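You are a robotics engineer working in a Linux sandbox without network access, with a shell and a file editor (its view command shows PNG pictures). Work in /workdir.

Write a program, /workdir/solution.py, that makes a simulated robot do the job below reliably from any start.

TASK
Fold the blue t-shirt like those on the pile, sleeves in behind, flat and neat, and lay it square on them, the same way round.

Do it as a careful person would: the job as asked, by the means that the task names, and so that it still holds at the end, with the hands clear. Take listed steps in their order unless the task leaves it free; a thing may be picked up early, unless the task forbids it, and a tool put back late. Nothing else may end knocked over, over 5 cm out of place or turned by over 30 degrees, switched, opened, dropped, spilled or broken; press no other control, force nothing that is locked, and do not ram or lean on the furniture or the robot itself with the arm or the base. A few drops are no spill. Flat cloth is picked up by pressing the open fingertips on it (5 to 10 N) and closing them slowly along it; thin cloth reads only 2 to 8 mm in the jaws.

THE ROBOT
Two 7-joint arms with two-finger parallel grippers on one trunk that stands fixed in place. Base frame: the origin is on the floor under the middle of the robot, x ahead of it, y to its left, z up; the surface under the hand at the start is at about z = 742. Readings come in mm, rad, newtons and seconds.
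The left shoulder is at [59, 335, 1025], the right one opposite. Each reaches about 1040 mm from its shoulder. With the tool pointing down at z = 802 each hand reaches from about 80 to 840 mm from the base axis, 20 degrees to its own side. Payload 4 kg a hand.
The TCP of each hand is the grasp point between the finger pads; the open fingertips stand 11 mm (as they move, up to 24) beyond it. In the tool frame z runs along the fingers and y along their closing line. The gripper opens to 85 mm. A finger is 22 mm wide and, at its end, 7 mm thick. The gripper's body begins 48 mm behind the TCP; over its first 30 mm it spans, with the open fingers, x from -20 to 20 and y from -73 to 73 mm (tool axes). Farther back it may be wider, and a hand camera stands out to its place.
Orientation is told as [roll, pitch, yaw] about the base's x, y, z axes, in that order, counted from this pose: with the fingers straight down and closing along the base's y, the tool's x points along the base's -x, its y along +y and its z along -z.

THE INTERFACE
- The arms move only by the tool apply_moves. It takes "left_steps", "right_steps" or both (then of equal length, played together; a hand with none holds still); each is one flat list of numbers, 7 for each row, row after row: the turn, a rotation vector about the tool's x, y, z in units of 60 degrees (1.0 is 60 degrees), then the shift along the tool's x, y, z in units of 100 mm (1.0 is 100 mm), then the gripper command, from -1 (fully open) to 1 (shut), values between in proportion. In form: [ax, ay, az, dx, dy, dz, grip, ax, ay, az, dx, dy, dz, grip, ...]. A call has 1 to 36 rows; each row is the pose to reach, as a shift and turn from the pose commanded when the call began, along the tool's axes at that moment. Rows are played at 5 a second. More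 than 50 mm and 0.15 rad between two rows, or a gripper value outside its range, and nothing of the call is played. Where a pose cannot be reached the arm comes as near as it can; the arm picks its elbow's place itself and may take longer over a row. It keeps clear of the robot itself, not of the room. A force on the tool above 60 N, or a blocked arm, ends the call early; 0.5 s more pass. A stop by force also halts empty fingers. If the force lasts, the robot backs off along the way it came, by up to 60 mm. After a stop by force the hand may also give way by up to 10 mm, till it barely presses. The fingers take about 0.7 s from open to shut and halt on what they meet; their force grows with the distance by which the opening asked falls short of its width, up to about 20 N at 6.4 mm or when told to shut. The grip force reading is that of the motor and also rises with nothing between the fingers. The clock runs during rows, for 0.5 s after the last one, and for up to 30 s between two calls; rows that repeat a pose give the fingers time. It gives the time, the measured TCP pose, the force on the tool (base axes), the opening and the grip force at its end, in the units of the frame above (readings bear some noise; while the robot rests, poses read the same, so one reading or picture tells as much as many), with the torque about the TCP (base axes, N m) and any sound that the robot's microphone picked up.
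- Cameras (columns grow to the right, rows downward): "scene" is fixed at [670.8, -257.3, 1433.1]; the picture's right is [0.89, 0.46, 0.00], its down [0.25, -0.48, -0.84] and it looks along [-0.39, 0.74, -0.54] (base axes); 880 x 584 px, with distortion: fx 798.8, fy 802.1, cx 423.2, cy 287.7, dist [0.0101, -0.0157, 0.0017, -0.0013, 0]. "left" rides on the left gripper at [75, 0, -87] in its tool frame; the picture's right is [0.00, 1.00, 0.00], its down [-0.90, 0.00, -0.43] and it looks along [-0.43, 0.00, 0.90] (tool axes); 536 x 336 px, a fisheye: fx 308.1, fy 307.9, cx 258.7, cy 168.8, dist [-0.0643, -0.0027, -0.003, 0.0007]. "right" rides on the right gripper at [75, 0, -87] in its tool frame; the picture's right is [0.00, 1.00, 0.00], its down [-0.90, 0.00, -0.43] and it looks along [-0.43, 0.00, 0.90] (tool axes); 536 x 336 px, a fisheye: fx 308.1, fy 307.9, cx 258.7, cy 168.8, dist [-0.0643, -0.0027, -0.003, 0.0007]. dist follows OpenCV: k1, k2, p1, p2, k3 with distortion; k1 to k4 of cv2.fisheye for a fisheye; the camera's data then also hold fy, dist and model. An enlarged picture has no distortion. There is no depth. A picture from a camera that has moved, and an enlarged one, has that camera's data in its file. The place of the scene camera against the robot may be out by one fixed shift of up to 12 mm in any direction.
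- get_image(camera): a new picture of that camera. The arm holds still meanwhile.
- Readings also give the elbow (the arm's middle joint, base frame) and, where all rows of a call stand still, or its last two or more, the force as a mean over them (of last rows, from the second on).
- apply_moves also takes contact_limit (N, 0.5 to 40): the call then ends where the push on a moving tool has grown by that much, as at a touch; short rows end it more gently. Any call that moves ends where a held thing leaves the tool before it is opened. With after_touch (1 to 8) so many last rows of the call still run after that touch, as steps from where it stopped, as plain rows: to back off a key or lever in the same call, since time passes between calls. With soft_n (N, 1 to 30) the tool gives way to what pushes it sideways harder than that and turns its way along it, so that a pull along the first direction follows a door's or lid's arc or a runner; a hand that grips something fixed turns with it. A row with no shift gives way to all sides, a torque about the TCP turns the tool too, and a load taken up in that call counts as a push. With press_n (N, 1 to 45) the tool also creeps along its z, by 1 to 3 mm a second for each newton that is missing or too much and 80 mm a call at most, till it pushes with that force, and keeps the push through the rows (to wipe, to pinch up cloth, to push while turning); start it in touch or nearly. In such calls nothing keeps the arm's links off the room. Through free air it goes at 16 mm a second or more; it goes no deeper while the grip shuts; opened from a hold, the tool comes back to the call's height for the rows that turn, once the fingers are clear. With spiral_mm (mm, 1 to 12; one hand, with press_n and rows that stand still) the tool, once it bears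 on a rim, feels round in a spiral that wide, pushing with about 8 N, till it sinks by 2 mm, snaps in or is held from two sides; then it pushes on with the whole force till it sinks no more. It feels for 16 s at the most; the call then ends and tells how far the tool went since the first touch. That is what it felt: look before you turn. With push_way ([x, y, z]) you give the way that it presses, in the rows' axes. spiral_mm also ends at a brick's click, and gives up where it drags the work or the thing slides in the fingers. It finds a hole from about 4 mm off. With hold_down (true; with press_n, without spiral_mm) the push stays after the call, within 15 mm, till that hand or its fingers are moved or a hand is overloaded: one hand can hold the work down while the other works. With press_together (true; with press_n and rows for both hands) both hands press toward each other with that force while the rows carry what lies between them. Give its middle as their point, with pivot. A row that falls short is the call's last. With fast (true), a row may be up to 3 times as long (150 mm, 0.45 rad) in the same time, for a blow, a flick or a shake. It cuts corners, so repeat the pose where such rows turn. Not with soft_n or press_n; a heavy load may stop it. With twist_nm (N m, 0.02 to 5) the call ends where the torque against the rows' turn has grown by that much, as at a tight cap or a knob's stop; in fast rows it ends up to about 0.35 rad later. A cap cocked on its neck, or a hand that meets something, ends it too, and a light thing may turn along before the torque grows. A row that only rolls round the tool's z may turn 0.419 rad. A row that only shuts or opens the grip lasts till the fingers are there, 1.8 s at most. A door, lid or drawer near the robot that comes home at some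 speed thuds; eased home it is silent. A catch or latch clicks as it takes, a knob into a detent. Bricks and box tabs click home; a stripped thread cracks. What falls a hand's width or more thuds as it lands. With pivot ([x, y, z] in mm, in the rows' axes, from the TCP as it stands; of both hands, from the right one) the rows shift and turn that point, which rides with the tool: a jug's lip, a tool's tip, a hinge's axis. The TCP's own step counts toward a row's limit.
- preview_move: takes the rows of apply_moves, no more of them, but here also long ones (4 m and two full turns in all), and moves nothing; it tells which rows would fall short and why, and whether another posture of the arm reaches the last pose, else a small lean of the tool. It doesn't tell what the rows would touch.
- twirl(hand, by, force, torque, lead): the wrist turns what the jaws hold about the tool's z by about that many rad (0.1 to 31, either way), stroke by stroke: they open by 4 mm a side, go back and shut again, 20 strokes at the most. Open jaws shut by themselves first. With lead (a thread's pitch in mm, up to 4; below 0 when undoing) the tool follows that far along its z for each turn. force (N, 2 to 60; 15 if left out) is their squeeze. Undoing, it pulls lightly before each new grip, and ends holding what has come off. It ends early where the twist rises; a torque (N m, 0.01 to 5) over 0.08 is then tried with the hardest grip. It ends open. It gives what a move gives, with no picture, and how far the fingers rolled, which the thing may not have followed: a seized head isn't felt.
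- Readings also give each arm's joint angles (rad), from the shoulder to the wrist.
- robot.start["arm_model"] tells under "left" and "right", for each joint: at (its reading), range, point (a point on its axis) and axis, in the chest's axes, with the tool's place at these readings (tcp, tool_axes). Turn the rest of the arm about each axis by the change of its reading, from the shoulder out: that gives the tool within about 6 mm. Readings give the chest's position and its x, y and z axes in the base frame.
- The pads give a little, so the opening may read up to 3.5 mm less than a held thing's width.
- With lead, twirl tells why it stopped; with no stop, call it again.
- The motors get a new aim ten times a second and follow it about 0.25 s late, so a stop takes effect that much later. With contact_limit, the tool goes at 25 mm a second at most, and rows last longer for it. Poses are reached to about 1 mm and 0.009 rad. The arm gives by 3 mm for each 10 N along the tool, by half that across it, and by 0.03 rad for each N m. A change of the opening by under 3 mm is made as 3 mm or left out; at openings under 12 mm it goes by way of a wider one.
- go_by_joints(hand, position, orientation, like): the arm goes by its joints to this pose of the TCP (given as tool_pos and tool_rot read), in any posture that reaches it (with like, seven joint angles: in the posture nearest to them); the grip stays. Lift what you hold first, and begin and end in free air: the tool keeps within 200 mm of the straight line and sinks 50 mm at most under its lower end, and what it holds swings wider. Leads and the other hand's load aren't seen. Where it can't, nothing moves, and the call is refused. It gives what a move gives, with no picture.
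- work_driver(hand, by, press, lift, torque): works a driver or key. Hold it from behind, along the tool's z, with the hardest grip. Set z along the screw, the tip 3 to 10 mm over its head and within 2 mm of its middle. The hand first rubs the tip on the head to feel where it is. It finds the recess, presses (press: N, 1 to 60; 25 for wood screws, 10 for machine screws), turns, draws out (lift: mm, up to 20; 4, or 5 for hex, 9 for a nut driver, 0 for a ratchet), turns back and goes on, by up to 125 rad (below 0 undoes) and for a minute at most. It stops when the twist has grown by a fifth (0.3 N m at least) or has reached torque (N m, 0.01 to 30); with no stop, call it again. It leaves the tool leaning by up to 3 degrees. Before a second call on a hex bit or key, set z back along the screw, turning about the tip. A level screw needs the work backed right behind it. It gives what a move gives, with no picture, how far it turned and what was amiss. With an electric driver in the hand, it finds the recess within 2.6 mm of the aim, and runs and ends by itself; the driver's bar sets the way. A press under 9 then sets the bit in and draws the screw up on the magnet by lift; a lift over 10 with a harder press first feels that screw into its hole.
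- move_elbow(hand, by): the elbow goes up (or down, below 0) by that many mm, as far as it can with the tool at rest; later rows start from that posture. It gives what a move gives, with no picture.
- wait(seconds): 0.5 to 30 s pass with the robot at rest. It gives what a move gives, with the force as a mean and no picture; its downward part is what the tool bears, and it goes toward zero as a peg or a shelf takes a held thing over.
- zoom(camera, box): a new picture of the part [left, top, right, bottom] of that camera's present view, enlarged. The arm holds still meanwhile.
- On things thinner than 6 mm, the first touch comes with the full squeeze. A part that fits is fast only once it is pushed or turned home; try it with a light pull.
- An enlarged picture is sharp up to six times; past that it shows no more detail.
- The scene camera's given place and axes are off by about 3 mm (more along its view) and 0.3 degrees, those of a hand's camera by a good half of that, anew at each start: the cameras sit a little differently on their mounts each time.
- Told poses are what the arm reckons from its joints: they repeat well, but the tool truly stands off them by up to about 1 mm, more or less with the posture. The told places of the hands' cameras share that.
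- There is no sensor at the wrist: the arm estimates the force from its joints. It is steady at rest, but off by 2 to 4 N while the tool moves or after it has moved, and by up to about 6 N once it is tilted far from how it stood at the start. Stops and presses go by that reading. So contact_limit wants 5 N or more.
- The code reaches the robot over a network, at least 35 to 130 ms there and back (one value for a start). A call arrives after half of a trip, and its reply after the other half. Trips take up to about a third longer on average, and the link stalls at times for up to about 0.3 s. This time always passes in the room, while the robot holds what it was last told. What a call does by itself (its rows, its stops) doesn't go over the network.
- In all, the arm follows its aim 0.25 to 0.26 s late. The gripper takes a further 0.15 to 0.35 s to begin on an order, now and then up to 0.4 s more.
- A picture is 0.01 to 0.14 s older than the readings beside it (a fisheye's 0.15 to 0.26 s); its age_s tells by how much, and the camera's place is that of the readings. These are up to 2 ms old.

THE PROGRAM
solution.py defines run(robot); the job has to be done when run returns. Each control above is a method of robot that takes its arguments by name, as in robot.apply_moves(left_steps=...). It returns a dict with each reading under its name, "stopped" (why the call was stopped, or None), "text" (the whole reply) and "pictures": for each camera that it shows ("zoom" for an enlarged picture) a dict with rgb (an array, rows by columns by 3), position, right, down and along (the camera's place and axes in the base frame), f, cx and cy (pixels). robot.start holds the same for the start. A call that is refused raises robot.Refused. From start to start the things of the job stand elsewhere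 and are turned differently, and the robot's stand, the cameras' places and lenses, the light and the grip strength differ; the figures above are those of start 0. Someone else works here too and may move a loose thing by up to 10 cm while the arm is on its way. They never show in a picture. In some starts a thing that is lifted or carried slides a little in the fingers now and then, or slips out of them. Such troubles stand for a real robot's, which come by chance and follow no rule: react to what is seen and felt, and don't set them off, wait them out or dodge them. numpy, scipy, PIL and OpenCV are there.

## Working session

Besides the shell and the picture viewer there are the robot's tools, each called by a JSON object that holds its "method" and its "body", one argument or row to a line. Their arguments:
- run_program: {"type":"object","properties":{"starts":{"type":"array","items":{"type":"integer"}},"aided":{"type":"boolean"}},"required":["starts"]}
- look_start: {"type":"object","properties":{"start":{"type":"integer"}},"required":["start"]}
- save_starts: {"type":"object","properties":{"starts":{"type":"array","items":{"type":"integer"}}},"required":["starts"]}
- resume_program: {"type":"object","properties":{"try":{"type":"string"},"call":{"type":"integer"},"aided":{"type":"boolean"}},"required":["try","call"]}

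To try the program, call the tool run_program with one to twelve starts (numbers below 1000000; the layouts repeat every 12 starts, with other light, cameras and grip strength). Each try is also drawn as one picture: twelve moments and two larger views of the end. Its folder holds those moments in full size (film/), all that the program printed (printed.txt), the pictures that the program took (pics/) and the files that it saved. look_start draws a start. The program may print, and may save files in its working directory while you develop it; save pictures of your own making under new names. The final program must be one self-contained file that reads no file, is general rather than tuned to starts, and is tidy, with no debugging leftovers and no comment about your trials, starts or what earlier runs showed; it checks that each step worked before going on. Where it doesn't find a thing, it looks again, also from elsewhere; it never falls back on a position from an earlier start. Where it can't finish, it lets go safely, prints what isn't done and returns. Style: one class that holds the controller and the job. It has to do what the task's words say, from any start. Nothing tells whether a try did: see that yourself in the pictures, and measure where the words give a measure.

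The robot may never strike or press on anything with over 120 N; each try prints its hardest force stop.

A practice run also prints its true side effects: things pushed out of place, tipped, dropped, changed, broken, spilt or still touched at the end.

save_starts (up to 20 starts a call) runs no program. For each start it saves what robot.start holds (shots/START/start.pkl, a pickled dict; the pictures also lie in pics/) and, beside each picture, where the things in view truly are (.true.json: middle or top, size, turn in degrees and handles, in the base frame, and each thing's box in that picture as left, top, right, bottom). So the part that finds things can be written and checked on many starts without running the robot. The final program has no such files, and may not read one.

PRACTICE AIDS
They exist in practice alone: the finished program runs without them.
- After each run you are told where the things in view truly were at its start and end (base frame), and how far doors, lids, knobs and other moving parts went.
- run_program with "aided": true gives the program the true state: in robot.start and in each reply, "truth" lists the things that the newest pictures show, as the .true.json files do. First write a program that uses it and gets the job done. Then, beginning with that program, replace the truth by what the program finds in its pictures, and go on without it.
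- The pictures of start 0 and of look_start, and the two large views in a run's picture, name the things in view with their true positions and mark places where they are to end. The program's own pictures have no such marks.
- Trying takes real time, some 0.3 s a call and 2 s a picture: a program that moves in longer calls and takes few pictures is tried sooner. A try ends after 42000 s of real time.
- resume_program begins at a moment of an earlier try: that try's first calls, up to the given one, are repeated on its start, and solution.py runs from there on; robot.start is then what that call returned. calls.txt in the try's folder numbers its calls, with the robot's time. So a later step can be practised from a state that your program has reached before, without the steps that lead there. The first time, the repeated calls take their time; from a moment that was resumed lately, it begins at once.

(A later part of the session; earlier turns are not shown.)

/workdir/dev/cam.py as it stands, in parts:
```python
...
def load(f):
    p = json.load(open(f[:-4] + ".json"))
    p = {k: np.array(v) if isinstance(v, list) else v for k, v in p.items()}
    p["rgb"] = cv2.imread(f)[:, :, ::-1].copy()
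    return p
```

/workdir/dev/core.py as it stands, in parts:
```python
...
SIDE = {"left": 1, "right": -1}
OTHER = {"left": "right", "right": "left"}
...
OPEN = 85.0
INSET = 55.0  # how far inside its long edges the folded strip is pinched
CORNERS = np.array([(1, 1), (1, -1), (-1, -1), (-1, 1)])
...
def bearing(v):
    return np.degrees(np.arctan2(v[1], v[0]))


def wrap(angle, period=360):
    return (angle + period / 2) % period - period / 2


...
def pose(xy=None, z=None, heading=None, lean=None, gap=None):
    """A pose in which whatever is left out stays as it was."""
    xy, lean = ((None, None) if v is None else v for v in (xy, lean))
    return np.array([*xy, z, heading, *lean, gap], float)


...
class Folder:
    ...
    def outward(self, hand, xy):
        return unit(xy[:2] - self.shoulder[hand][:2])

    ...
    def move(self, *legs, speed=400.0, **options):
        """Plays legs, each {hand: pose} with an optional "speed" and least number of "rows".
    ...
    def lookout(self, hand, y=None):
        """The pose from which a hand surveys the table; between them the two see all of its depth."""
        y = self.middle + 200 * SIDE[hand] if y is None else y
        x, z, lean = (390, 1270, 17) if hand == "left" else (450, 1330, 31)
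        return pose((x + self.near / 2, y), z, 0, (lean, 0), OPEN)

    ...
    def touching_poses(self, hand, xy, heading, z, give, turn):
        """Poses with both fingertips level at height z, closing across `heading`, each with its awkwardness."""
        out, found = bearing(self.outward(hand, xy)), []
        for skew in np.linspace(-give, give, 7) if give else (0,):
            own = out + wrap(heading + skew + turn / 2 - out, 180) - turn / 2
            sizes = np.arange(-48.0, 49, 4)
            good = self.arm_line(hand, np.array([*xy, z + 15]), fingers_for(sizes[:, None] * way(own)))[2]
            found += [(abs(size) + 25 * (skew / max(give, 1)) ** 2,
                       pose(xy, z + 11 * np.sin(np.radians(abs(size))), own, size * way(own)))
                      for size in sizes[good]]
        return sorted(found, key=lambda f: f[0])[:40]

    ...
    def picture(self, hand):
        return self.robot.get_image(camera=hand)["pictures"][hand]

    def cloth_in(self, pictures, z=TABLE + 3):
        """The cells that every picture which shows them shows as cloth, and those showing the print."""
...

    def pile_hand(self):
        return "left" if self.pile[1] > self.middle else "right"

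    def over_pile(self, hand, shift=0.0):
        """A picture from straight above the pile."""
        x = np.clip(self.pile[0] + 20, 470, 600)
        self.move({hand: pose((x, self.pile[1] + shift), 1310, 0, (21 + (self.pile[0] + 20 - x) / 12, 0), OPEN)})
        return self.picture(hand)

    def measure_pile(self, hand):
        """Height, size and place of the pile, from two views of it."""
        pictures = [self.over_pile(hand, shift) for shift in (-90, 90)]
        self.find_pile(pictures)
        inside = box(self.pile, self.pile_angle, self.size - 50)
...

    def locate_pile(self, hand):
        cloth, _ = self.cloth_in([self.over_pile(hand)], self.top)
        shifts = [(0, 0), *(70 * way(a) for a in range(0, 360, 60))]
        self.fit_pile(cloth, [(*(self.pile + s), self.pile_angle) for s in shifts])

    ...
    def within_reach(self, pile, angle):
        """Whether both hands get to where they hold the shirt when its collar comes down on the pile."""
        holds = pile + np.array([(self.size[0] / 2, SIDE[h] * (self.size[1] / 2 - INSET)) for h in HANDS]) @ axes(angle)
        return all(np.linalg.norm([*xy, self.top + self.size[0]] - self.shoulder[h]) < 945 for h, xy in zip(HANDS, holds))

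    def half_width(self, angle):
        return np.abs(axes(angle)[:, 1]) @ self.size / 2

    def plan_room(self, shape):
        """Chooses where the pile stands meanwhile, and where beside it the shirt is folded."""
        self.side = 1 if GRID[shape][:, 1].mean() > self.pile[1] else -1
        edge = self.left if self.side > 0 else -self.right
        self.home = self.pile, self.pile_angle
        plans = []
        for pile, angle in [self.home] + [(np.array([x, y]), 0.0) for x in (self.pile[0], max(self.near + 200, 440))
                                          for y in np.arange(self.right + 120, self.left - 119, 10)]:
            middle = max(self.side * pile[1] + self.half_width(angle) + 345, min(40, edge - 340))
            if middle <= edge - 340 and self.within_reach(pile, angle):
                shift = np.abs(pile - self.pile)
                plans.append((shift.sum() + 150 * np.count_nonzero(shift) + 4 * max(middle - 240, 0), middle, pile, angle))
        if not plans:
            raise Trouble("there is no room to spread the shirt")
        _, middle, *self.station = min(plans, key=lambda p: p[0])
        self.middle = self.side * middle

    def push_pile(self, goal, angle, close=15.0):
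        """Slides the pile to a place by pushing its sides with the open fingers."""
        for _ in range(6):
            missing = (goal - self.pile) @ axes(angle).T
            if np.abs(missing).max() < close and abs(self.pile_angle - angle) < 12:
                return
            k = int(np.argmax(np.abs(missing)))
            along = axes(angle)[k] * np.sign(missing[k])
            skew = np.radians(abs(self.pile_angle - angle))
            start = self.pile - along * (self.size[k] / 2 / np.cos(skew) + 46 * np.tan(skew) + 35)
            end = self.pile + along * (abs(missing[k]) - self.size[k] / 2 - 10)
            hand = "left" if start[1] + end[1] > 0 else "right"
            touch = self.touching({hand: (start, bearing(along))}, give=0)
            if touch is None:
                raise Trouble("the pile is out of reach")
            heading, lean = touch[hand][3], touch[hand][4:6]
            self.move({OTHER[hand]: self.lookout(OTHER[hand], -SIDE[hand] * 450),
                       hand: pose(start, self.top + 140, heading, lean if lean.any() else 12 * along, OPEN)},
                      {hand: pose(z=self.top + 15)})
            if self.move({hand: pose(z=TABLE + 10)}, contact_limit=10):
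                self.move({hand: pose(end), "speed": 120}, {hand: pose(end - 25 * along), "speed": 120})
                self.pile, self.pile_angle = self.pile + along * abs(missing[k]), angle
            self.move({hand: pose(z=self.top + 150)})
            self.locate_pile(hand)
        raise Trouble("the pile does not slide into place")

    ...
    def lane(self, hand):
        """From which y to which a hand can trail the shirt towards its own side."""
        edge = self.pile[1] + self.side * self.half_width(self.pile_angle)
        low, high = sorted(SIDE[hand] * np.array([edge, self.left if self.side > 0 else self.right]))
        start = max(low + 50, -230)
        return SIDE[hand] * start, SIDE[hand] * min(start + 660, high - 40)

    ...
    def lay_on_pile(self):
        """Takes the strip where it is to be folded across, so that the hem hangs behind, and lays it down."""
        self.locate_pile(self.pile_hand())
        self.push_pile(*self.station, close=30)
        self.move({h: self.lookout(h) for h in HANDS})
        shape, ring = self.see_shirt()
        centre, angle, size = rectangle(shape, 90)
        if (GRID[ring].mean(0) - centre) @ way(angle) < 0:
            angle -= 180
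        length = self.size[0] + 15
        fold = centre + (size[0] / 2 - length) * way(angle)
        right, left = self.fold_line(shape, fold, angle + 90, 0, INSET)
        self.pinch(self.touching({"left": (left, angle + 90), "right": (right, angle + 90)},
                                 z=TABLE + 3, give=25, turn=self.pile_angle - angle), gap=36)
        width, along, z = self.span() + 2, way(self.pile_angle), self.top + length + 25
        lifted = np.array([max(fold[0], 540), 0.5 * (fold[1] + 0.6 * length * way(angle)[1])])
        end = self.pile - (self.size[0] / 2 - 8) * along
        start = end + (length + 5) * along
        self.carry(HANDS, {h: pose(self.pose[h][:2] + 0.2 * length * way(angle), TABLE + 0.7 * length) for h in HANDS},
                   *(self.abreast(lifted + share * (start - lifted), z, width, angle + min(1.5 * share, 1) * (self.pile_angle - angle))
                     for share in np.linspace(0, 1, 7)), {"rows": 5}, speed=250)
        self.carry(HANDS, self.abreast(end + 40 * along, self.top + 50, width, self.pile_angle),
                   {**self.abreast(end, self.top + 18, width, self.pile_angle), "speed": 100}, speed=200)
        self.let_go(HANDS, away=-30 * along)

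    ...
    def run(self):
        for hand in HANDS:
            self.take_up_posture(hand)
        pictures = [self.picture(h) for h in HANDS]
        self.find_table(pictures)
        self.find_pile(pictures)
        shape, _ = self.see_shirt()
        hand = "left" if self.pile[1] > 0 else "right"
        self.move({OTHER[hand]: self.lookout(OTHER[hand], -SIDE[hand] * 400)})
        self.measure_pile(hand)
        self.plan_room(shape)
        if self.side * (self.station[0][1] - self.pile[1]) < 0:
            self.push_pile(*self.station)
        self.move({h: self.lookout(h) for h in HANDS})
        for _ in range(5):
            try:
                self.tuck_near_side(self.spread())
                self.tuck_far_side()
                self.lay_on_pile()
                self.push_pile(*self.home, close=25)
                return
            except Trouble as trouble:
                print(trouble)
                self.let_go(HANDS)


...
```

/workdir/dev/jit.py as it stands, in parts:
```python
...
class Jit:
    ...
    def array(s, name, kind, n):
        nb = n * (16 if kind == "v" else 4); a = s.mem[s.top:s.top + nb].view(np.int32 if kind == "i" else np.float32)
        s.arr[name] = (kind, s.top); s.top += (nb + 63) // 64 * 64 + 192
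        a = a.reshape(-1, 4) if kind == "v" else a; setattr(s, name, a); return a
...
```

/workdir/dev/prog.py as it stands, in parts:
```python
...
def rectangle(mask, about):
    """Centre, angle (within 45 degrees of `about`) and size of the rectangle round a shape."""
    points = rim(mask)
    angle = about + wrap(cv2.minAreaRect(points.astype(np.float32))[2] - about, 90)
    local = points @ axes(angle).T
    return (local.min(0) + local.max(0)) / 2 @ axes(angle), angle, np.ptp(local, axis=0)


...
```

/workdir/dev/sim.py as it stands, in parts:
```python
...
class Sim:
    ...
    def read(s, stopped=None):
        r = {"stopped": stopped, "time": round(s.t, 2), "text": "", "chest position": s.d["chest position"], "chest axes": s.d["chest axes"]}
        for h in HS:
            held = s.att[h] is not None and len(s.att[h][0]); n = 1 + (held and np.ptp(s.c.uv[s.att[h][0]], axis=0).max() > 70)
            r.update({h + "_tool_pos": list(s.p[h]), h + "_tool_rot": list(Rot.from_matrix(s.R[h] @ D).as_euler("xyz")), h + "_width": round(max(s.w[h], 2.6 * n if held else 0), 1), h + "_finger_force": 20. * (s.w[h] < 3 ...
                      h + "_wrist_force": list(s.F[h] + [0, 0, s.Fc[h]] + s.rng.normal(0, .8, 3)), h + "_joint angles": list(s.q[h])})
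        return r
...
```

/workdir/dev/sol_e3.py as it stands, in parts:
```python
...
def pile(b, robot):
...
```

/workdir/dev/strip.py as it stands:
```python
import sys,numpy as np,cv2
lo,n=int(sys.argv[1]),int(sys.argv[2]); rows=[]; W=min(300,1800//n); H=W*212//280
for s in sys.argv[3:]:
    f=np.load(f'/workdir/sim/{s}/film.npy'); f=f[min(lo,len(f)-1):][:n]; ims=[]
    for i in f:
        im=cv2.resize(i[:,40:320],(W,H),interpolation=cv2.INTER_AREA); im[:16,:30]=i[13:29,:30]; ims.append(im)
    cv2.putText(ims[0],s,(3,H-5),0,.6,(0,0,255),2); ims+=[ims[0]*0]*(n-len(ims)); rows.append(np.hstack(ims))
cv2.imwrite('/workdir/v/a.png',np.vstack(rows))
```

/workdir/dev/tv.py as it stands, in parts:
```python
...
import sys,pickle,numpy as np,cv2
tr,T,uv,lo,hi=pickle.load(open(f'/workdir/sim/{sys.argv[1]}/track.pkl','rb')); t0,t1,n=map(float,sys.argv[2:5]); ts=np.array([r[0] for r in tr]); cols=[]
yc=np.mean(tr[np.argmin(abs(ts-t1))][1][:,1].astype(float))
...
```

View /workdir/sim/6/film0.png

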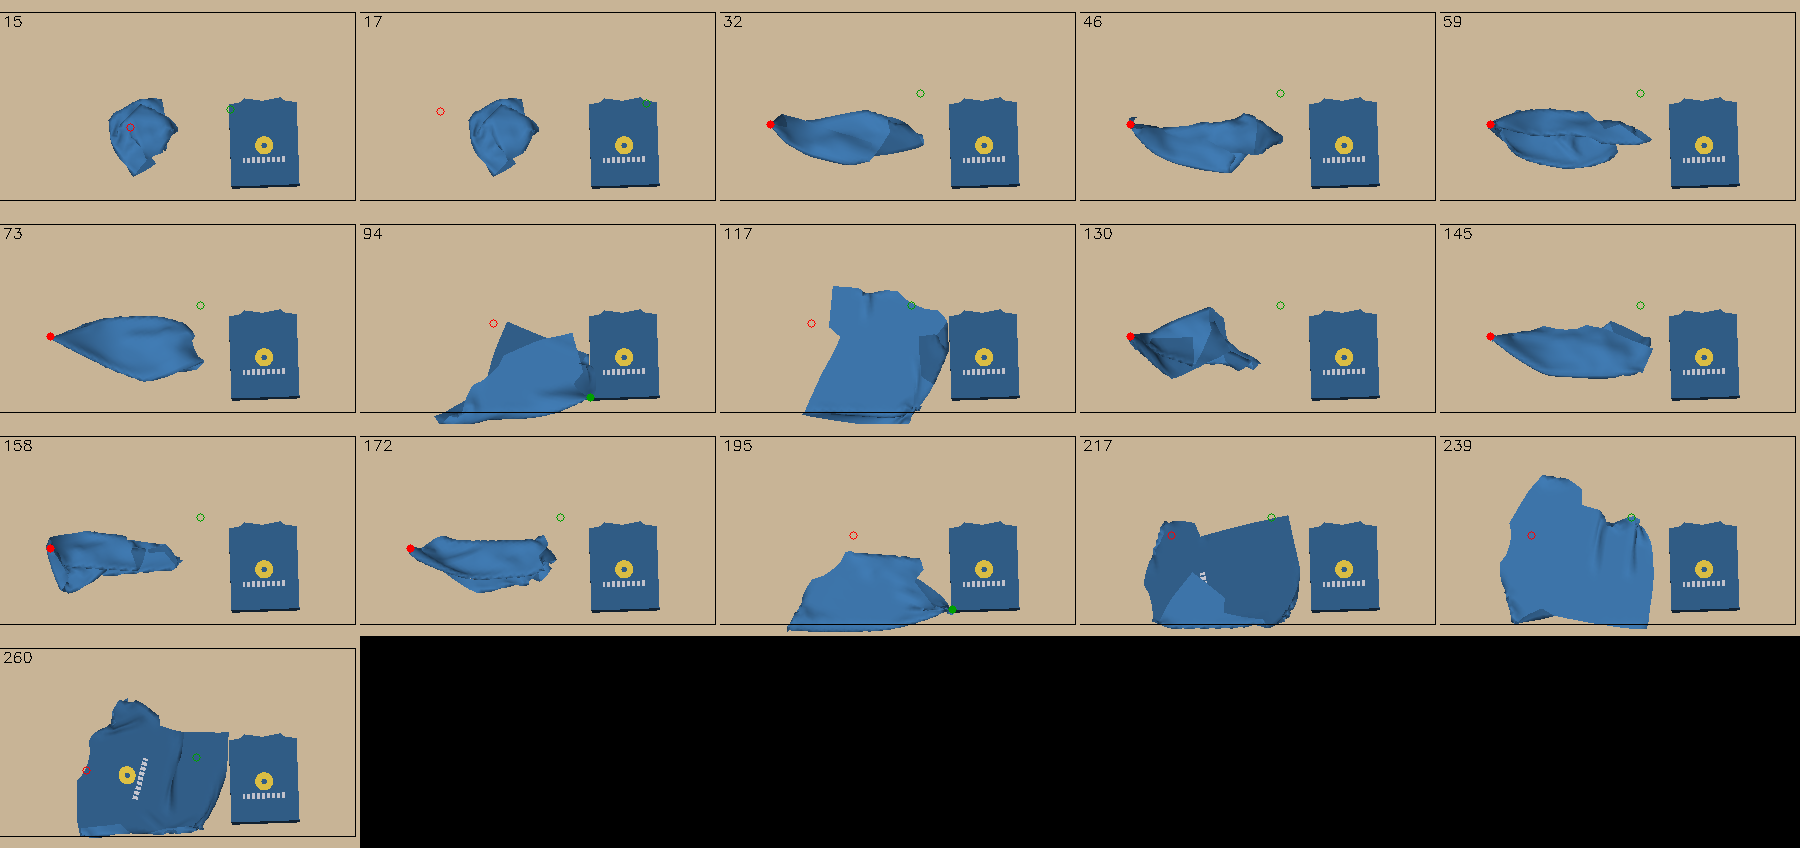

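View /workdir/sim/3/007_left.png

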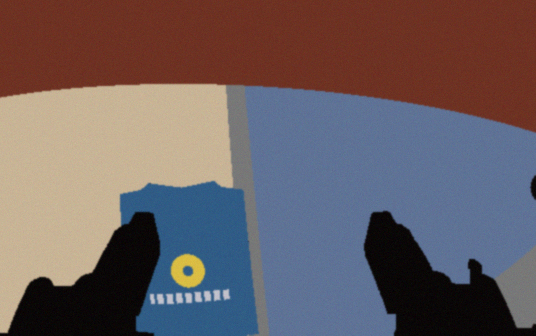

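```bash
cd /workdir; ls runs; ls runs/006_start7 runs/006_start7/pics | head -80; cat dev/tops.py dev/sheet.py; cat runs/006_start7/calls.txt | head -5
```

```text
002_start2
003_start2
004_start4
004_start7
004_start8
006_start1
006_start13
006_start19
006_start31
006_start67
006_start7
006_start8
007_start7
008_start7
runs/006_start7:
calls.txt
film
film.png
log.txt
pics
printed.txt
solution.py

runs/006_start7/pics:
000_left.json
000_left.png
000_right.json
000_right.png
000_scene.json
000_scene.png
005_left.json
005_left.png
006_right.json
006_right.png
011_scene.json
011_scene.png
013_right.json
013_right.png
021_scene.json
021_scene.png
025_right.json
025_right.png
026_left.json
026_left.png
032_scene.json
032_scene.png
036_right.json
036_right.png
037_left.json
037_left.png
045_scene.json
045_scene.png
049_right.json
049_right.png
050_left.json
050_left.png
"""tops.py RUN... : rectified hand pictures of remote runs, one row each -> v/s.png"""
import sys,glob,json,numpy as np,cv2,os
sys.path.insert(0,'/workdir/dev'); import core
rows=[]; n=8
for d in sys.argv[1:]:
    ims=[]
    for f in sorted(glob.glob(f'/workdir/runs/{d}/pics/*.png')):
        b=os.path.basename(f)
        if 'zoom' in b or 'scene' in b or b.startswith('000'): continue
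        p=json.load(open(f[:-4]+'.json')); p={k:np.array(v) if isinstance(v,list) else v for k,v in p.items()}; p['rgb']=cv2.imread(f)[...,::-1].copy()
        if 'dist' not in p: continue
        v,s=core.top_view(p,745.); m=core.is_blue(v)&s; c=int(np.clip(np.median(np.nonzero(m[:300,380:800])[1])+380,220,900)) if m[:300,380:800].any() else 560
        im=cv2.resize(v[:340,c-220:c+220][::-1,::-1,::-1].astype(np.uint8),(225,174),interpolation=cv2.INTER_AREA); cv2.putText(im,b[:5],(2,12),0,.4,(0,0,255)); ims.append(im)
    ims=ims[2:][:n]
    if ims: cv2.putText(ims[0],d,(2,168),0,.4,(0,0,255)); rows.append(np.hstack(ims+[ims[0]*0]*(n-len(ims))))
cv2.imwrite('/workdir/v/s.png',np.vstack(rows))
import cv2,glob,sys,numpy as np,os
d=sys.argv[1]
if not os.path.isdir(d): d=glob.glob(f'/workdir/runs/{int(d):03d}_*')[0]
lo=int(sys.argv[2]) if len(sys.argv)>2 else 1; hi=int(sys.argv[3]) if len(sys.argv)>3 else 99999
nc=int(sys.argv[4]) if len(sys.argv)>4 else 3
W=1608//nc; H=W*336//536
ims=[]
for f in sorted(glob.glob(d+'/pics/*.png')):
    b=os.path.basename(f)
    if lo<=int(b.split('_')[0])<=hi:
        im=cv2.resize(cv2.imread(f),(W,H),interpolation=cv2.INTER_AREA); cv2.putText(im,b[:-4],(3,15),0,.5,(0,0,255),2); ims.append(im)
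while len(ims)%nc: ims.append(ims[0]*0)
cv2.imwrite('/workdir/v/s.png',np.vstack([np.hstack(ims[i:i+nc]) for i in range(0,len(ims),nc)]))
1 9.0 s go_by_joints
2 17.5 s go_by_joints
3 17.6 s get_image
4 17.7 s get_image
5 21.9 s apply_moves
```

```bash
cd /workdir; python3 - <<'EOF'
import re
s=open('dev/core.py').read()
def rep(a,b,n=1):
    global s
    assert s.count(a)==n,(a,s.count(a)); s=s.replace(a,b)
rep('''        out, found = bearing(self.outward(hand, xy)), []
        for skew in np.linspace(-give, give, 7) if give else (0,):
            own = out + wrap(heading + skew + turn / 2 - out, 180) - turn / 2
''','''        out, found = bearing(self.outward(hand, xy)), []
        for skew in np.linspace(-give, give, 7) if give else (0,):
            own = (out - turn) / 2 + wrap(heading + skew - (out - turn) / 2, 180)
            twist = max(abs(own - out), abs(own + turn))
            if twist > 150:
                continue
''')
rep('''found += [(abs(size) + 25 * (skew / max(give, 1)) ** 2,''','''found += [(abs(size) + 25 * (skew / max(give, 1)) ** 2 + max(twist - 110, 0),''')
rep('''    def pile_hand(self):
        return "left" if self.pile[1] > self.middle else "right"

    def over_pile(self, hand, shift=0.0):
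        """A picture from straight above the pile."""
        x = np.clip(self.pile[0] + 20, 470, 600)
        self.move({hand: pose((x, self.pile[1] + shift), 1310, 0, (21 + (self.pile[0] + 20 - x) / 12, 0), OPEN)})
        return self.picture(hand)

    def measure_pile(self, hand):
        """Height, size and place of the pile, from two views of it."""
        pictures = [self.over_pile(hand, shift) for shift in (-90, 90)]
''','''    def over_pile(self, shift=0.0):
        """A picture from straight above the pile."""
        hand = "left" if self.pile[1] > 0 else "right"
        other, x, y = OTHER[hand], np.clip(self.pile[0] + 20, 470, 600), self.pile[1] + shift
        legs = {hand: pose((x, y), 1310, 0, (21 + (self.pile[0] + 20 - x) / 12, 0), OPEN)}
        if SIDE[hand] * (y - self.pose[other][1]) < 400:
            legs[other] = self.lookout(other, y - SIDE[hand] * 450)
        self.move(legs)
        return self.picture(hand)

    def measure_pile(self):
        """Height, size and place of the pile, from two views of it."""
        pictures = [self.over_pile(shift) for shift in (-90, 90)]
''')
rep('''    def locate_pile(self, hand):
        cloth, _ = self.cloth_in([self.over_pile(hand)], self.top)''','''    def locate_pile(self):
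        cloth, _ = self.cloth_in([self.over_pile()], self.top)''')
rep('self.locate_pile(hand)','self.locate_pile()')
rep('self.locate_pile(self.pile_hand())','self.locate_pile()')
rep('''        hand = "left" if self.pile[1] > 0 else "right"
        self.move({OTHER[hand]: self.lookout(OTHER[hand], -SIDE[hand] * 400)})
        self.measure_pile(hand)
''','''        self.measure_pile()
''')
rep('''        for pile, angle in [self.home] + [(np.array([x, y]), 0.0) for x in (self.pile[0], max(self.near + 200, 440))
                                          for y in np.arange(self.right + 120, self.left - 119, 10)]:
            middle = max(self.side * pile[1] + self.half_width(angle) + 345, min(40, edge - 340))
            if middle <= edge - 340 and self.within_reach(pile, angle):
                shift = np.abs(pile - self.pile)
                plans.append((shift.sum() + 150 * np.count_nonzero(shift) + 4 * max(middle - 240, 0), middle, pile, angle))
''','''        for pile, angle in [self.home] + [(np.array([x, y]), 0.0) for x in (self.pile[0], max(self.near + 170, 440))
                                          for y in np.arange(self.right + 130, self.left - 129, 10)]:
            middle = max(self.side * pile[1] + self.half_width(angle) + 345, min(40, edge - 340))
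            if self.within_reach(pile, angle):
                shift = np.abs(pile - self.pile)
                cramped = 4 * max(middle - 240, 0) + 10 * max(middle + 340 - edge, 0)
                plans.append((shift.sum() + 150 * np.count_nonzero(shift) + cramped, middle, pile, angle))
''')
rep('min(start + 660, high - 40)','min(start + LANE, high - 40)')
rep('INSET = 55.0','LANE = 820.0\nINSET = 55.0')
open('dev/core.py','w').write(s)
EOF
cat >> dev/hooks.py <<'EOF'
for _kv in _os.environ.get("SET", "").split():
    globals()[_kv.split("=")[0]] = float(_kv.split("=")[1])
EOF
STOP=spread ./loc "0 1 2 3 4 5 6 7 8 9 10 11" limit=100 | cut -c1-200; grep -h plan sim/{0,1,2,3,4,5,6,7,8,9,10,11}/log.txt
```

```text
RESULT 1 bad t=14 awake=0 over(near,far,right,left)=[-16, -98, -333, 347] neck=[-11, 227] up=0.58 top=79 pile=0/0 maxF=0 KB=4000 wall=4 warn: [] EXC 
RESULT 0 bad t=29 awake=3 over(near,far,right,left)=[-64, -13, -607, 620] neck=[-92, 750] up=0.50 top=66 pile=195/-7 maxF=0 KB=7000 wall=7 warn: []  
RESULT 2 bad t=17 awake=1 over(near,far,right,left)=[-57, -30, -396, 425] neck=[96, 480] up=0.53 top=67 pile=0/0 maxF=0 KB=7000 wall=2 warn: []  
RESULT 4 bad t=20 awake=1 over(near,far,right,left)=[246, -219, -282, 329] neck=[-390, 362] up=0.63 top=55 pile=0/0 maxF=0 KB=7000 wall=3 warn: []  
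RESULT 3 bad t=40 awake=1 over(near,far,right,left)=[-25, -75, -715, 697] neck=[-73, 761] up=0.52 top=108 pile=264/20 maxF=0 KB=7000 wall=3 warn: []  
RESULT 6 bad t=19 awake=1 over(near,far,right,left)=[-72, 11, -482, 476] neck=[103, 375] up=0.64 top=73 pile=0/0 maxF=0 KB=4000 wall=2 warn: []  
RESULT 5 bad t=30 awake=1 over(near,far,right,left)=[16, -35, -690, 678] neck=[-98, 595] up=0.70 top=60 pile=273/1 maxF=0 KB=7000 wall=5 warn: []  
RESULT 7 bad t=20 awake=1 over(near,far,right,left)=[-70, 104, -536, 605] neck=[110, 624] up=0.47 top=51 pile=0/0 maxF=0 KB=7000 wall=3 warn: []  
RESULT 8 bad t=18 awake=1 over(near,far,right,left)=[-87, 25, -541, 497] neck=[150, 513] up=0.71 top=67 pile=0/0 maxF=0 KB=7000 wall=3 warn: []  
RESULT 9 bad t=19 awake=1 over(near,far,right,left)=[-103, -5, -361, 333] neck=[90, 452] up=0.41 top=79 pile=0/0 maxF=0 KB=4000 wall=3 warn: []  
RESULT 10 bad t=19 awake=2 over(near,far,right,left)=[-17, -44, -397, 425] neck=[89, 395] up=0.71 top=55 pile=0/0 maxF=0 KB=7000 wall=3 warn: []  
RESULT 11 bad t=29 awake=1 over(near,far,right,left)=[-21, -101, -710, 710] neck=[-96, 730] up=0.31 top=66 pile=273/-6 maxF=0 KB=2000 wall=6 warn: []  
[3 t=16.1] plan 222.5 975.0 -300.0 1030.0 311.08 [[528, -170], 0.0]
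[2 t=16.1] plan 180.0 927.5 -655.0 845.0 249.86 [[427, -248], 5.77]
[2 t=15.8] plan 222.5 975.0 -252.5 1030.0 357.8 [[551, -122], 0.0]
[2 t=18.3] plan 267.5 1015.0 -855.0 657.5 156.18 [[622, -325], 0.0]
[2 t=16.4] plan 230.0 982.5 -252.5 1030.0 357.98 [[580, -122], 0.0]
[2 t=17.4] plan 325.0 1080.0 -710.0 795.0 154.1 [[554, -332], 1.9]
[2 t=18.4] plan 182.5 927.5 -862.5 640.0 40 [[516, -442], 0.0]
[2 t=16.4] plan 182.5 927.5 -652.5 857.5 149.69 [[460, -347], 5.67]
[2 t=17.1] plan 277.5 1025.0 -1155.0 345.0 5.0 [[447, -495], 0.0]
[2 t=17.9] plan 330.0 1080.0 -705.0 800.0 214.47 [[631, -268], -0.68]
[3 t=15.8] plan 235.0 982.5 -252.5 1030.0 358.59 [[563, -122], 0.0]
```

```bash
cd /workdir; tail -8 sim/1/out.txt; cat sim/1/log.txt; grep -v " mv" sim/3/log.txt;  (G=1 STOP=tuck_near_side ./loc "0 2 3 4 5 6 7 8 9 10 11 14" limit=300 | sed 's/over(.*KB/KB/' )
```

```text
  File "/tmp/prog3073.py", line 416, in find_pile
    self.fit_pile(cloth, [(*c, a) for c in centres for a in (-30, 0, 30)])
    ~~~~~~~~~~~~~^^^^^^^^^^^^^^^^^^^^^^^^^^^^^^^^^^^^^^^^^^^^^^^^^^^^^^^^^
  File "/tmp/prog3073.py", line 405, in fit_pile
    raise Trouble("the pile is not in view")
<run_path>.Trouble: the pile is not in view

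RESULT 1 bad t=14 awake=0 over(near,far,right,left)=[-16, -98, -333, 347] neck=[-11, 227] up=0.58 top=79 pile=0/0 maxF=0 KB=4000
[0 t=13.9] TROUBLE in find_pile the pile is not in view
[0 t=13.4] pile [550, 147] -19.95 [350, 275] 777.0
[1 t=13.4] see 1 area 46 ring 1600
[1 t=15.8] pile [551, 149] -20.4 [350, 275] 777.0
[2 t=15.8] pile [551, 148] -20.22 [348, 270] 782.0
[2 t=15.8] plan 222.5 975.0 -252.5 1030.0 357.8 [[551, -122], 0.0]
[2 t=15.8] > push_pile [551, -122] 0.0
[2 t=28.2] pile [532, -119] -0.0 [348, 270] 782.0
[3 t=38.4] pile [545, -119] 0.0 [348, 270] 782.0
RESULT 2 bad t=112 awake=66 KB=7000 wall=22 warn: []  l:-100,614 l:h+ r:s- l:s+ l:s- r:h-
RESULT 0 bad t=165 awake=98 KB=7000 wall=37 warn: []  l:17,600 l:212,285 l:-39,616&61,608 l:330,477&s- l:-18,11 l:192,271 l:136,615 r:h- l:s-
RESULT 3 bad t=232 awake=128 KB=7000 wall=41 warn: []  l:-221,173 l:53,46 l:-80,630 l:h+ r:s- l:s+ l:s- r:h- l:s- r:h- l:s- r:h- l:s- r:h-
RESULT 4 bad t=131 awake=75 KB=7000 wall=27 warn: []  l:-77,582&-87,623 l:h+&-176,0 l:-91,632 r:h+ l:h- l:s- r:h-
RESULT 6 bad t=91 awake=50 KB=4000 wall=19 warn: []  l:-224,114 l:s+ r:h- l:s-
RESULT 5 bad t=86 awake=41 KB=7000 wall=20 warn: [] EXC l:230,141&140,609 l:-140,448 l:-230,203&128,432 l:225,220&-103,23&-130,517
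RESULT 7 bad t=115 awake=66 KB=7000 wall=22 warn: []  l:-140,490&-135,530 l:225,96 r:s- l:s+ l:h+ r:s+
RESULT 8 bad t=117 awake=70 KB=7000 wall=23 warn: []  l:-93,620 l:h+ r:s- l:s+ l:s- r:h-
RESULT 10 bad t=80 awake=45 KB=7000 wall=19 warn: ['floor']  l:215,119 l:s- r:h+
RESULT 9 bad t=114 awake=69 KB=4000 wall=23 warn: []  r:-45,498&-22,553&17,561 r:h+ l:s- l:s+ l:-283,563&s- r:h-
RESULT 14 bad t=300 awake=190 KB=2000 wall=57 warn: []  l:230,292&300,436 l:-230,363&-230,274 l:301,515 r:h- l:s- l:s- r:h- l:s- r:h- l:s- r:h- l:s- r:-184,23 l:s- r:h- l:s- r:h-&-170,15 l:s-&s- r:h- l:s- r:h- l:s- r:h-
RESULT 11 bad t=300 awake=197 KB=2000 wall=74 warn: []  l:-73,27&-72,78&-72,125&165,319 l:s+ l:s- r:h+ l:s+ l:-209,578 l:h+&230,53 r:s- l:s+&295,545 l:s- l:h+&198,62 r:s- l:s+ l:s- l:167,20&h+&214,71 r:s-
```

```bash
cd /workdir; tail -9 sim/5/out.txt | cut -c1-200; for s in 3 14 10; do echo == $s; grep -h "fit\|TROUBLE" sim/$s/log.txt; done; python3 dev/strip.py 2 12 3 14 11 5 10 0
```

```text
               ~^^^^^^^^^^^^^^^
  File "/tmp/prog3136.py", line 554, in trail
    points = rim(shape & (side * GRID[..., 1] < side * end - 150))
  File "/tmp/prog3136.py", line 97, in rim
    return ORIGIN + CELL * max(found, key=len)[:, 0, ::-1]
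                           ~~~^^^^^^^^^^^^^^^^
ValueError: max() iterable argument is empty

RESULT 5 bad t=86 awake=41 over(near,far,right,left)=[-33, -96, -986, 911] neck=[-87, 1021] up=0.52 top=162 pile=273/1 maxF=18 KB=7000
== 3
[3 t=39.8] fit [666, 78] 82.33 0.13
[26 t=138.3] fit [758, 350] 179.13 0.78
[30 t=164.6] fit [388, 23] 74.12 0.81
[34 t=186.8] fit [396, 10] 77.1 0.8
[37 t=209.9] fit [403, 22] 78.15 0.78
[41 t=231.8] fit [426, 30] 80.0 0.84
== 14
[3 t=17.3] fit [656, -295] 91.86 0.11
[24 t=101.6] fit [356, -102] 75.4 0.8
[28 t=126.1] fit [343, -98] 74.13 0.78
[32 t=149.8] fit [356, -94] 75.09 0.79
[36 t=172.7] fit [358, -92] 76.55 0.79
[40 t=195.9] fit [350, -88] 75.5 0.79
[43 t=219.7] fit [336, -83] 74.72 0.77
[47 t=242.5] fit [333, -81] 73.69 0.78
[51 t=266.3] fit [350, -77] 75.12 0.79
[55 t=289.9] fit [345, -77] 76.23 0.77
== 10
[3 t=19.1] fit [891, -283] 104.56 0.22
[17 t=70.2] TROUBLE in pinch a pinch came up empty
[17 t=70.2] TROUBLE in shake_out a pinch came up empty
[18 t=74.6] TROUBLE in see_shirt the shirt is not in view
[19 t=76.0] TROUBLE in see_shirt the shirt is not in view
[19 t=77.4] TROUBLE in see_shirt the shirt is not in view
[19 t=78.8] TROUBLE in see_shirt the shirt is not in view
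```

View /workdir/v/a.png

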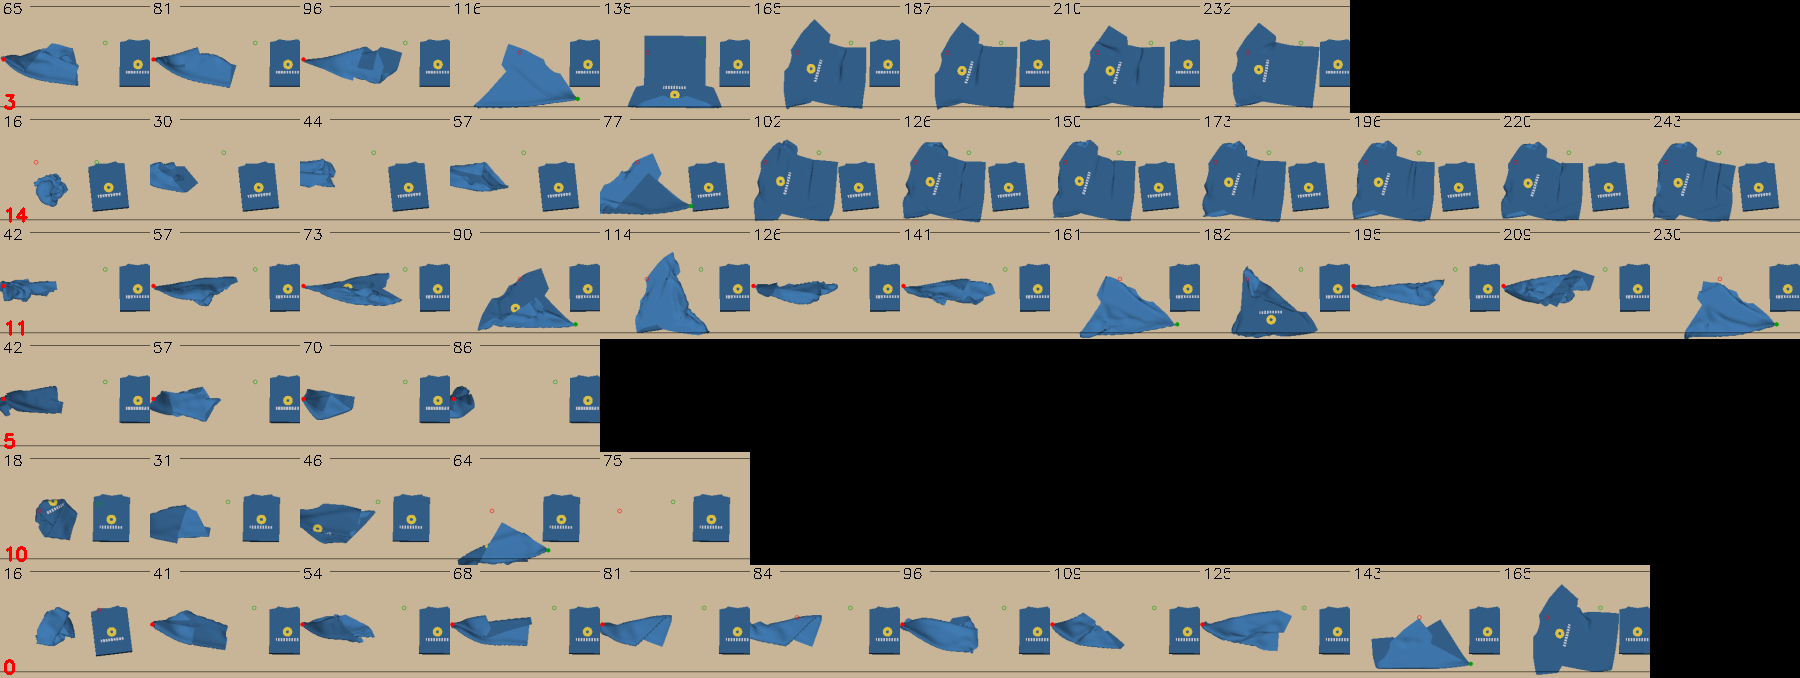

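```bash
cd /workdir; grep -A14 "> hang 600" sim/10/log.txt | cut -c1-170; python3 dev/tv.py 10 55 72 12
```

```text
[11 t=51.7] > hang 600
[12 t=54.1]   mv l[866, 585, 1342, -79, 0, 0, 0] F-3,-3 w2.6 r[866, -156, 1342, -80, 0, 0, 0] F1,-1 w2.6  
[12 t=54.9]   mv l[866, 596, 1342, -79, 0, 0, 0] F-2,-0 w2.6 r[866, -167, 1342, -80, 0, 0, 0] F1,-1 w2.6  
[12 t=55.7]   mv l[866, 607, 1342, -79, 0, 0, 0] F-3,-2 w2.6 r[866, -178, 1342, -80, 0, 0, 0] F5,-1 w2.6  
[12 t=55.7] > lay_out 777.25 500 370.0
[13 t=60.5]   mv l[370, 603, 802, -79, 0, 0, 0] F-1,-1 w2.6 r[370, -174, 802, -80, 0, 0, 0] F2,-0 w2.6  
[15 t=64.3]   mv l[555, 244, 1270, 0, 17, 0, 85] F1,-1 w85.0  
[15 t=64.3] see 5 area 91 ring 531
[15 t=64.3] > pinch {'l': [589, 167, 742, 12, 0, 0]}
[16 t=67.0]   mv l[589, 167, 741, 12, 0, 0, 40] F1,1 w40.0  
[16 t=67.8]   mv l[589, 167, 739, 12, 0, 0, 40] F2,9 w40.0  
[17 t=70.2]   mv l[589, 167, 749, 12, 0, 0, 0] F-0,-0 w0.0  
[17 t=70.2] TROUBLE in pinch a pinch came up empty
[17 t=70.2] TROUBLE in shake_out a pinch came up empty
[18 t=74.6]   mv l[555, 414, 1270, 0, 17, 0, 85] F-1,0 w85.0 r[615, 14, 1330, 0, 31, 0, 85] F0,0 w85.0  
```

View /workdir/v/a.png

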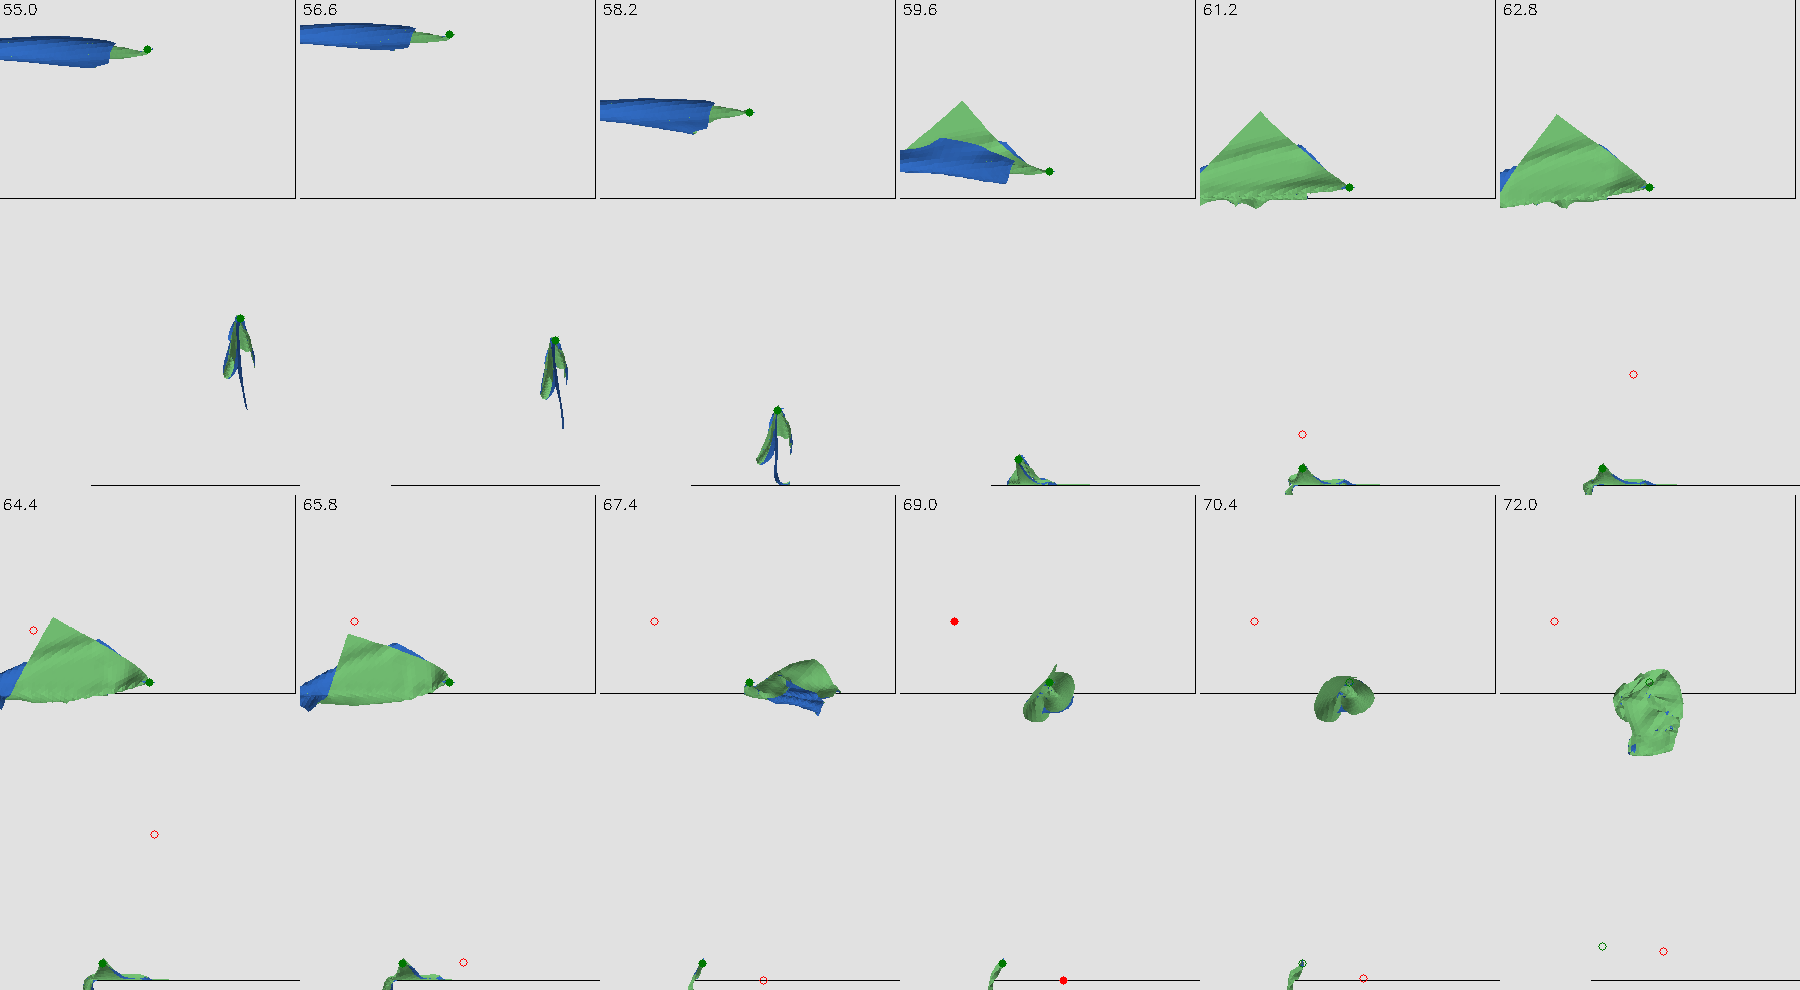

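```bash
cd /workdir; cat > dev/tv2.py <<'EOF'
"""tv2.py START T0 T1 N : top + front (from robot) views of a local run -> v/a.png"""
import sys,pickle,numpy as np,cv2
tr,T,uv,lo,hi=pickle.load(open(f'/workdir/sim/{sys.argv[1]}/track.pkl','rb')); t0,t1,n=map(float,sys.argv[2:5]); ts=np.array([r[0] for r in tr]); cols=[]
yc=np.mean([r[1][:,1].astype(float).mean() for r in tr if t0<=r[0]<=t1]); key=[int(np.argmin(np.linalg.norm(uv-p,axis=1))) for p in ((-230,0),(230,0),(357,536),(-357,536))]
for t in np.linspace(t0,t1,int(n)):
    t,X,H,W,pile=tr[np.argmin(abs(ts-t))]; X=X.astype(float); N=np.cross(X[T[:,1]]-X[T[:,0]],X[T[:,2]]-X[T[:,0]]); N/=np.linalg.norm(N,axis=1)[:,None]+1e-9; ims=[]
    for f,k,sg in ((lambda P:np.stack([112-(P[...,1]-yc)/5,200-P[...,0]/5],-1),2,1),(lambda P:np.stack([112-(P[...,1]-yc)/5,175-P[...,2]/5],-1),0,-1)):
        im=np.full((170 if k==2 else 180,225,3),225,np.uint8); Q=f(X)
        cv2.rectangle(im,*(tuple(f(np.array([*p,0])).astype(int).tolist()) for p in (lo,hi)),(0,0,0))
        for i in np.argsort(sg*X[T,k].mean(1)):
            b=.45+.55*abs(N[i]@[-.5,-.4,.76]); cv2.fillConvexPoly(im,(Q[T[i]]*8).astype(np.int32),tuple(float(b*c) for c in ((200,110,50) if N[i,k]*sg>0 else (120,200,120))),8,3)
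        for h,w,c in zip(H,W,((0,0,255),(0,120,0))): cv2.circle(im,tuple(f(h).astype(int).tolist()),4,c,-1 if w<9 else 1)
        for j in key: cv2.circle(im,tuple(Q[j].astype(int).tolist()),2,(255,0,255),-1)
        ims.append(im)
    cv2.putText(ims[0],f"{t:.1f}",(2,14),0,.5,(0,0,0)); cols.append(np.vstack(ims))
cols+=[cols[0]*0]*(-len(cols)%8); cv2.imwrite('/workdir/v/a.png',np.vstack([np.hstack(cols[i:i+8]) for i in range(0,len(cols),8)]))
EOF
python3 dev/tv2.py 0 34 58 16
```

```text
(no output)
```

View /workdir/v/a.png

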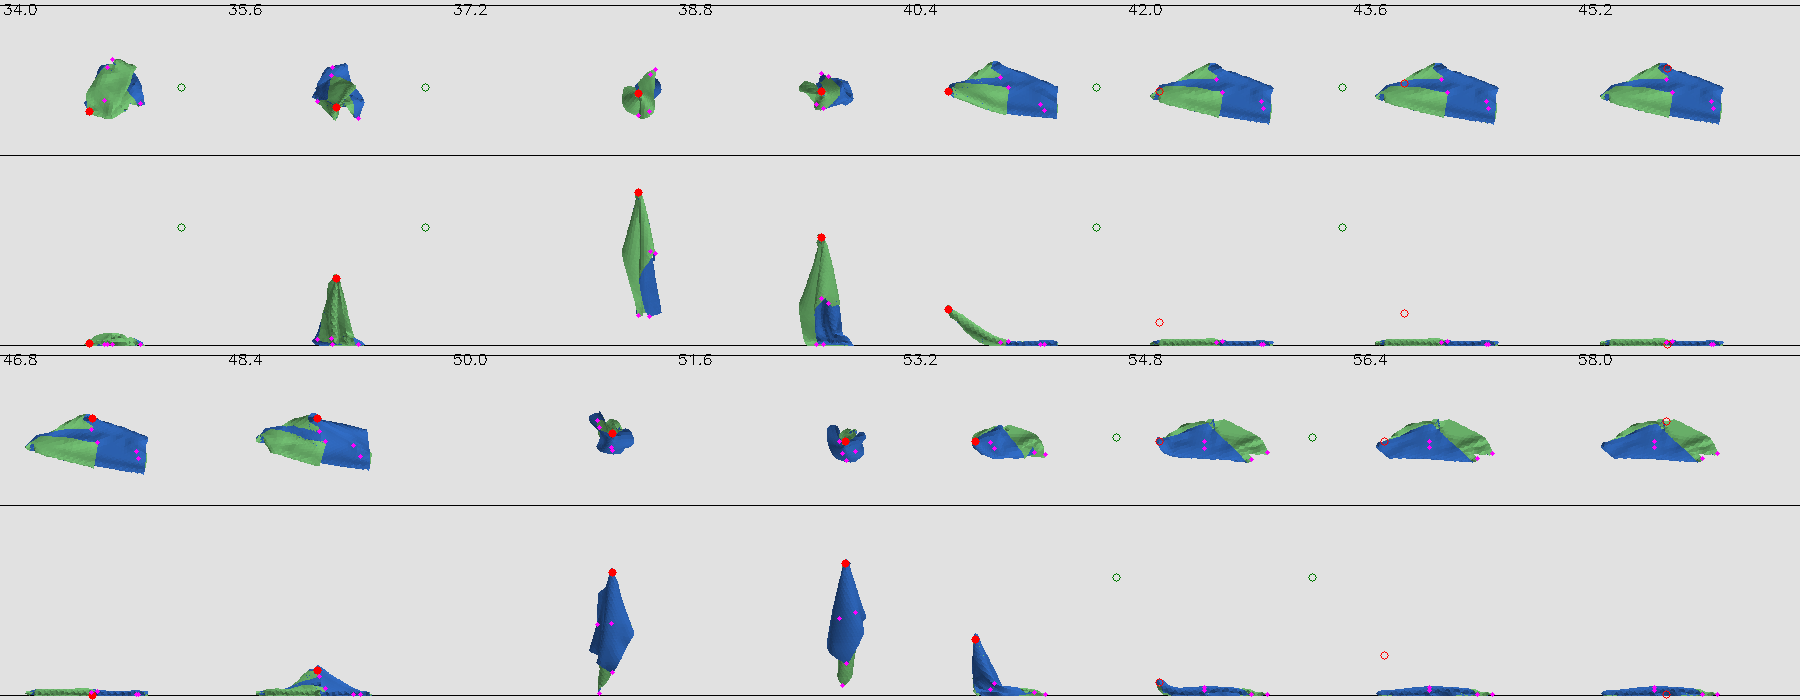

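```bash
cd /workdir; python3 dev/tops.py 006_start1 006_start13 006_start19 006_start31 006_start67 006_start7 006_start8; grep -n "def drag" -A22 dev/sol_e3.py | head -50; python3 -c "
import cv2,numpy as np
cv2.imwrite('v/a.png',np.hstack([cv2.imread(f'sim/0/top_0{i}.png') for i in (2,3,4,5)]))"
```

```text
250:    def drag(h, L):
251-        s = SIDE[h]
252-        b.go({h: at(h, [b.tip(h)[0], b.tip(h)[1], 1000])}, {h: at(h, [520, -s * 130, 742 + L + 30]), OTHER[h]: at(OTHER[h], [480, -s * 520, 1300])})
253-        b.shirt()
254-        b.go({h: at(h, [500, s * 100, 742 + L - 220])}, {h: at(h, [500, s * 330, 742 + L - 450])}, {h: at(h, [500, s * (L - 200), 790]), OTHER[h]: ([520, -s * 60, 1300], ori(180, 28))})
255-        T = b.shirt(OTHER[h]); return np.array(T["own_corners"] + [T["neck"]])
256-    C = np.array(T["own_corners"] + [T["neck"]])
257-    if k % 3 == 2:
258-        d = unit((c - C[4])[:2]); b.pinch({"left": (C[4, :2] + 10 * d, hd(d))}, width=60, over=170, rows=rows)
259-        C = drag("left", 600); i = np.argmin(C[:2, 1])
260-        b.pinch({"right": (C[i, :2] + [0, 8], 90)}, rows=rows); let_go(["left"])
261-        h = "right"
262-    else:
263-        d = unit((c - C[2])[:2]); b.pinch({"left": (C[2, :2] + 8 * d, hd(d))}, width=45, over=170, rows=rows)
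264-        h = "left"
265-    C = drag(h, 740); o = OTHER[h]; i = np.argmin(SIDE[h] * C[:4, 1]); j = np.argmin(np.linalg.norm(C[:4] - b.tip(h), axis=1))
266-    print("held", j, "trailing", i)
267-    b.pinch({o: (C[i, :2] + [0, 8 * SIDE[h]], 90)}, rows=rows)
268-    lay(345, 480, x0=800, x1=330); T, C = look()
269-    def pair(i, j):
270-        if C[i, 1] < C[j, 1]: i, j = j, i
271-        m = np.array(T["centre"])[:2]
272-        if np.linalg.norm(C[i] - C[j]) < 170: return False
```

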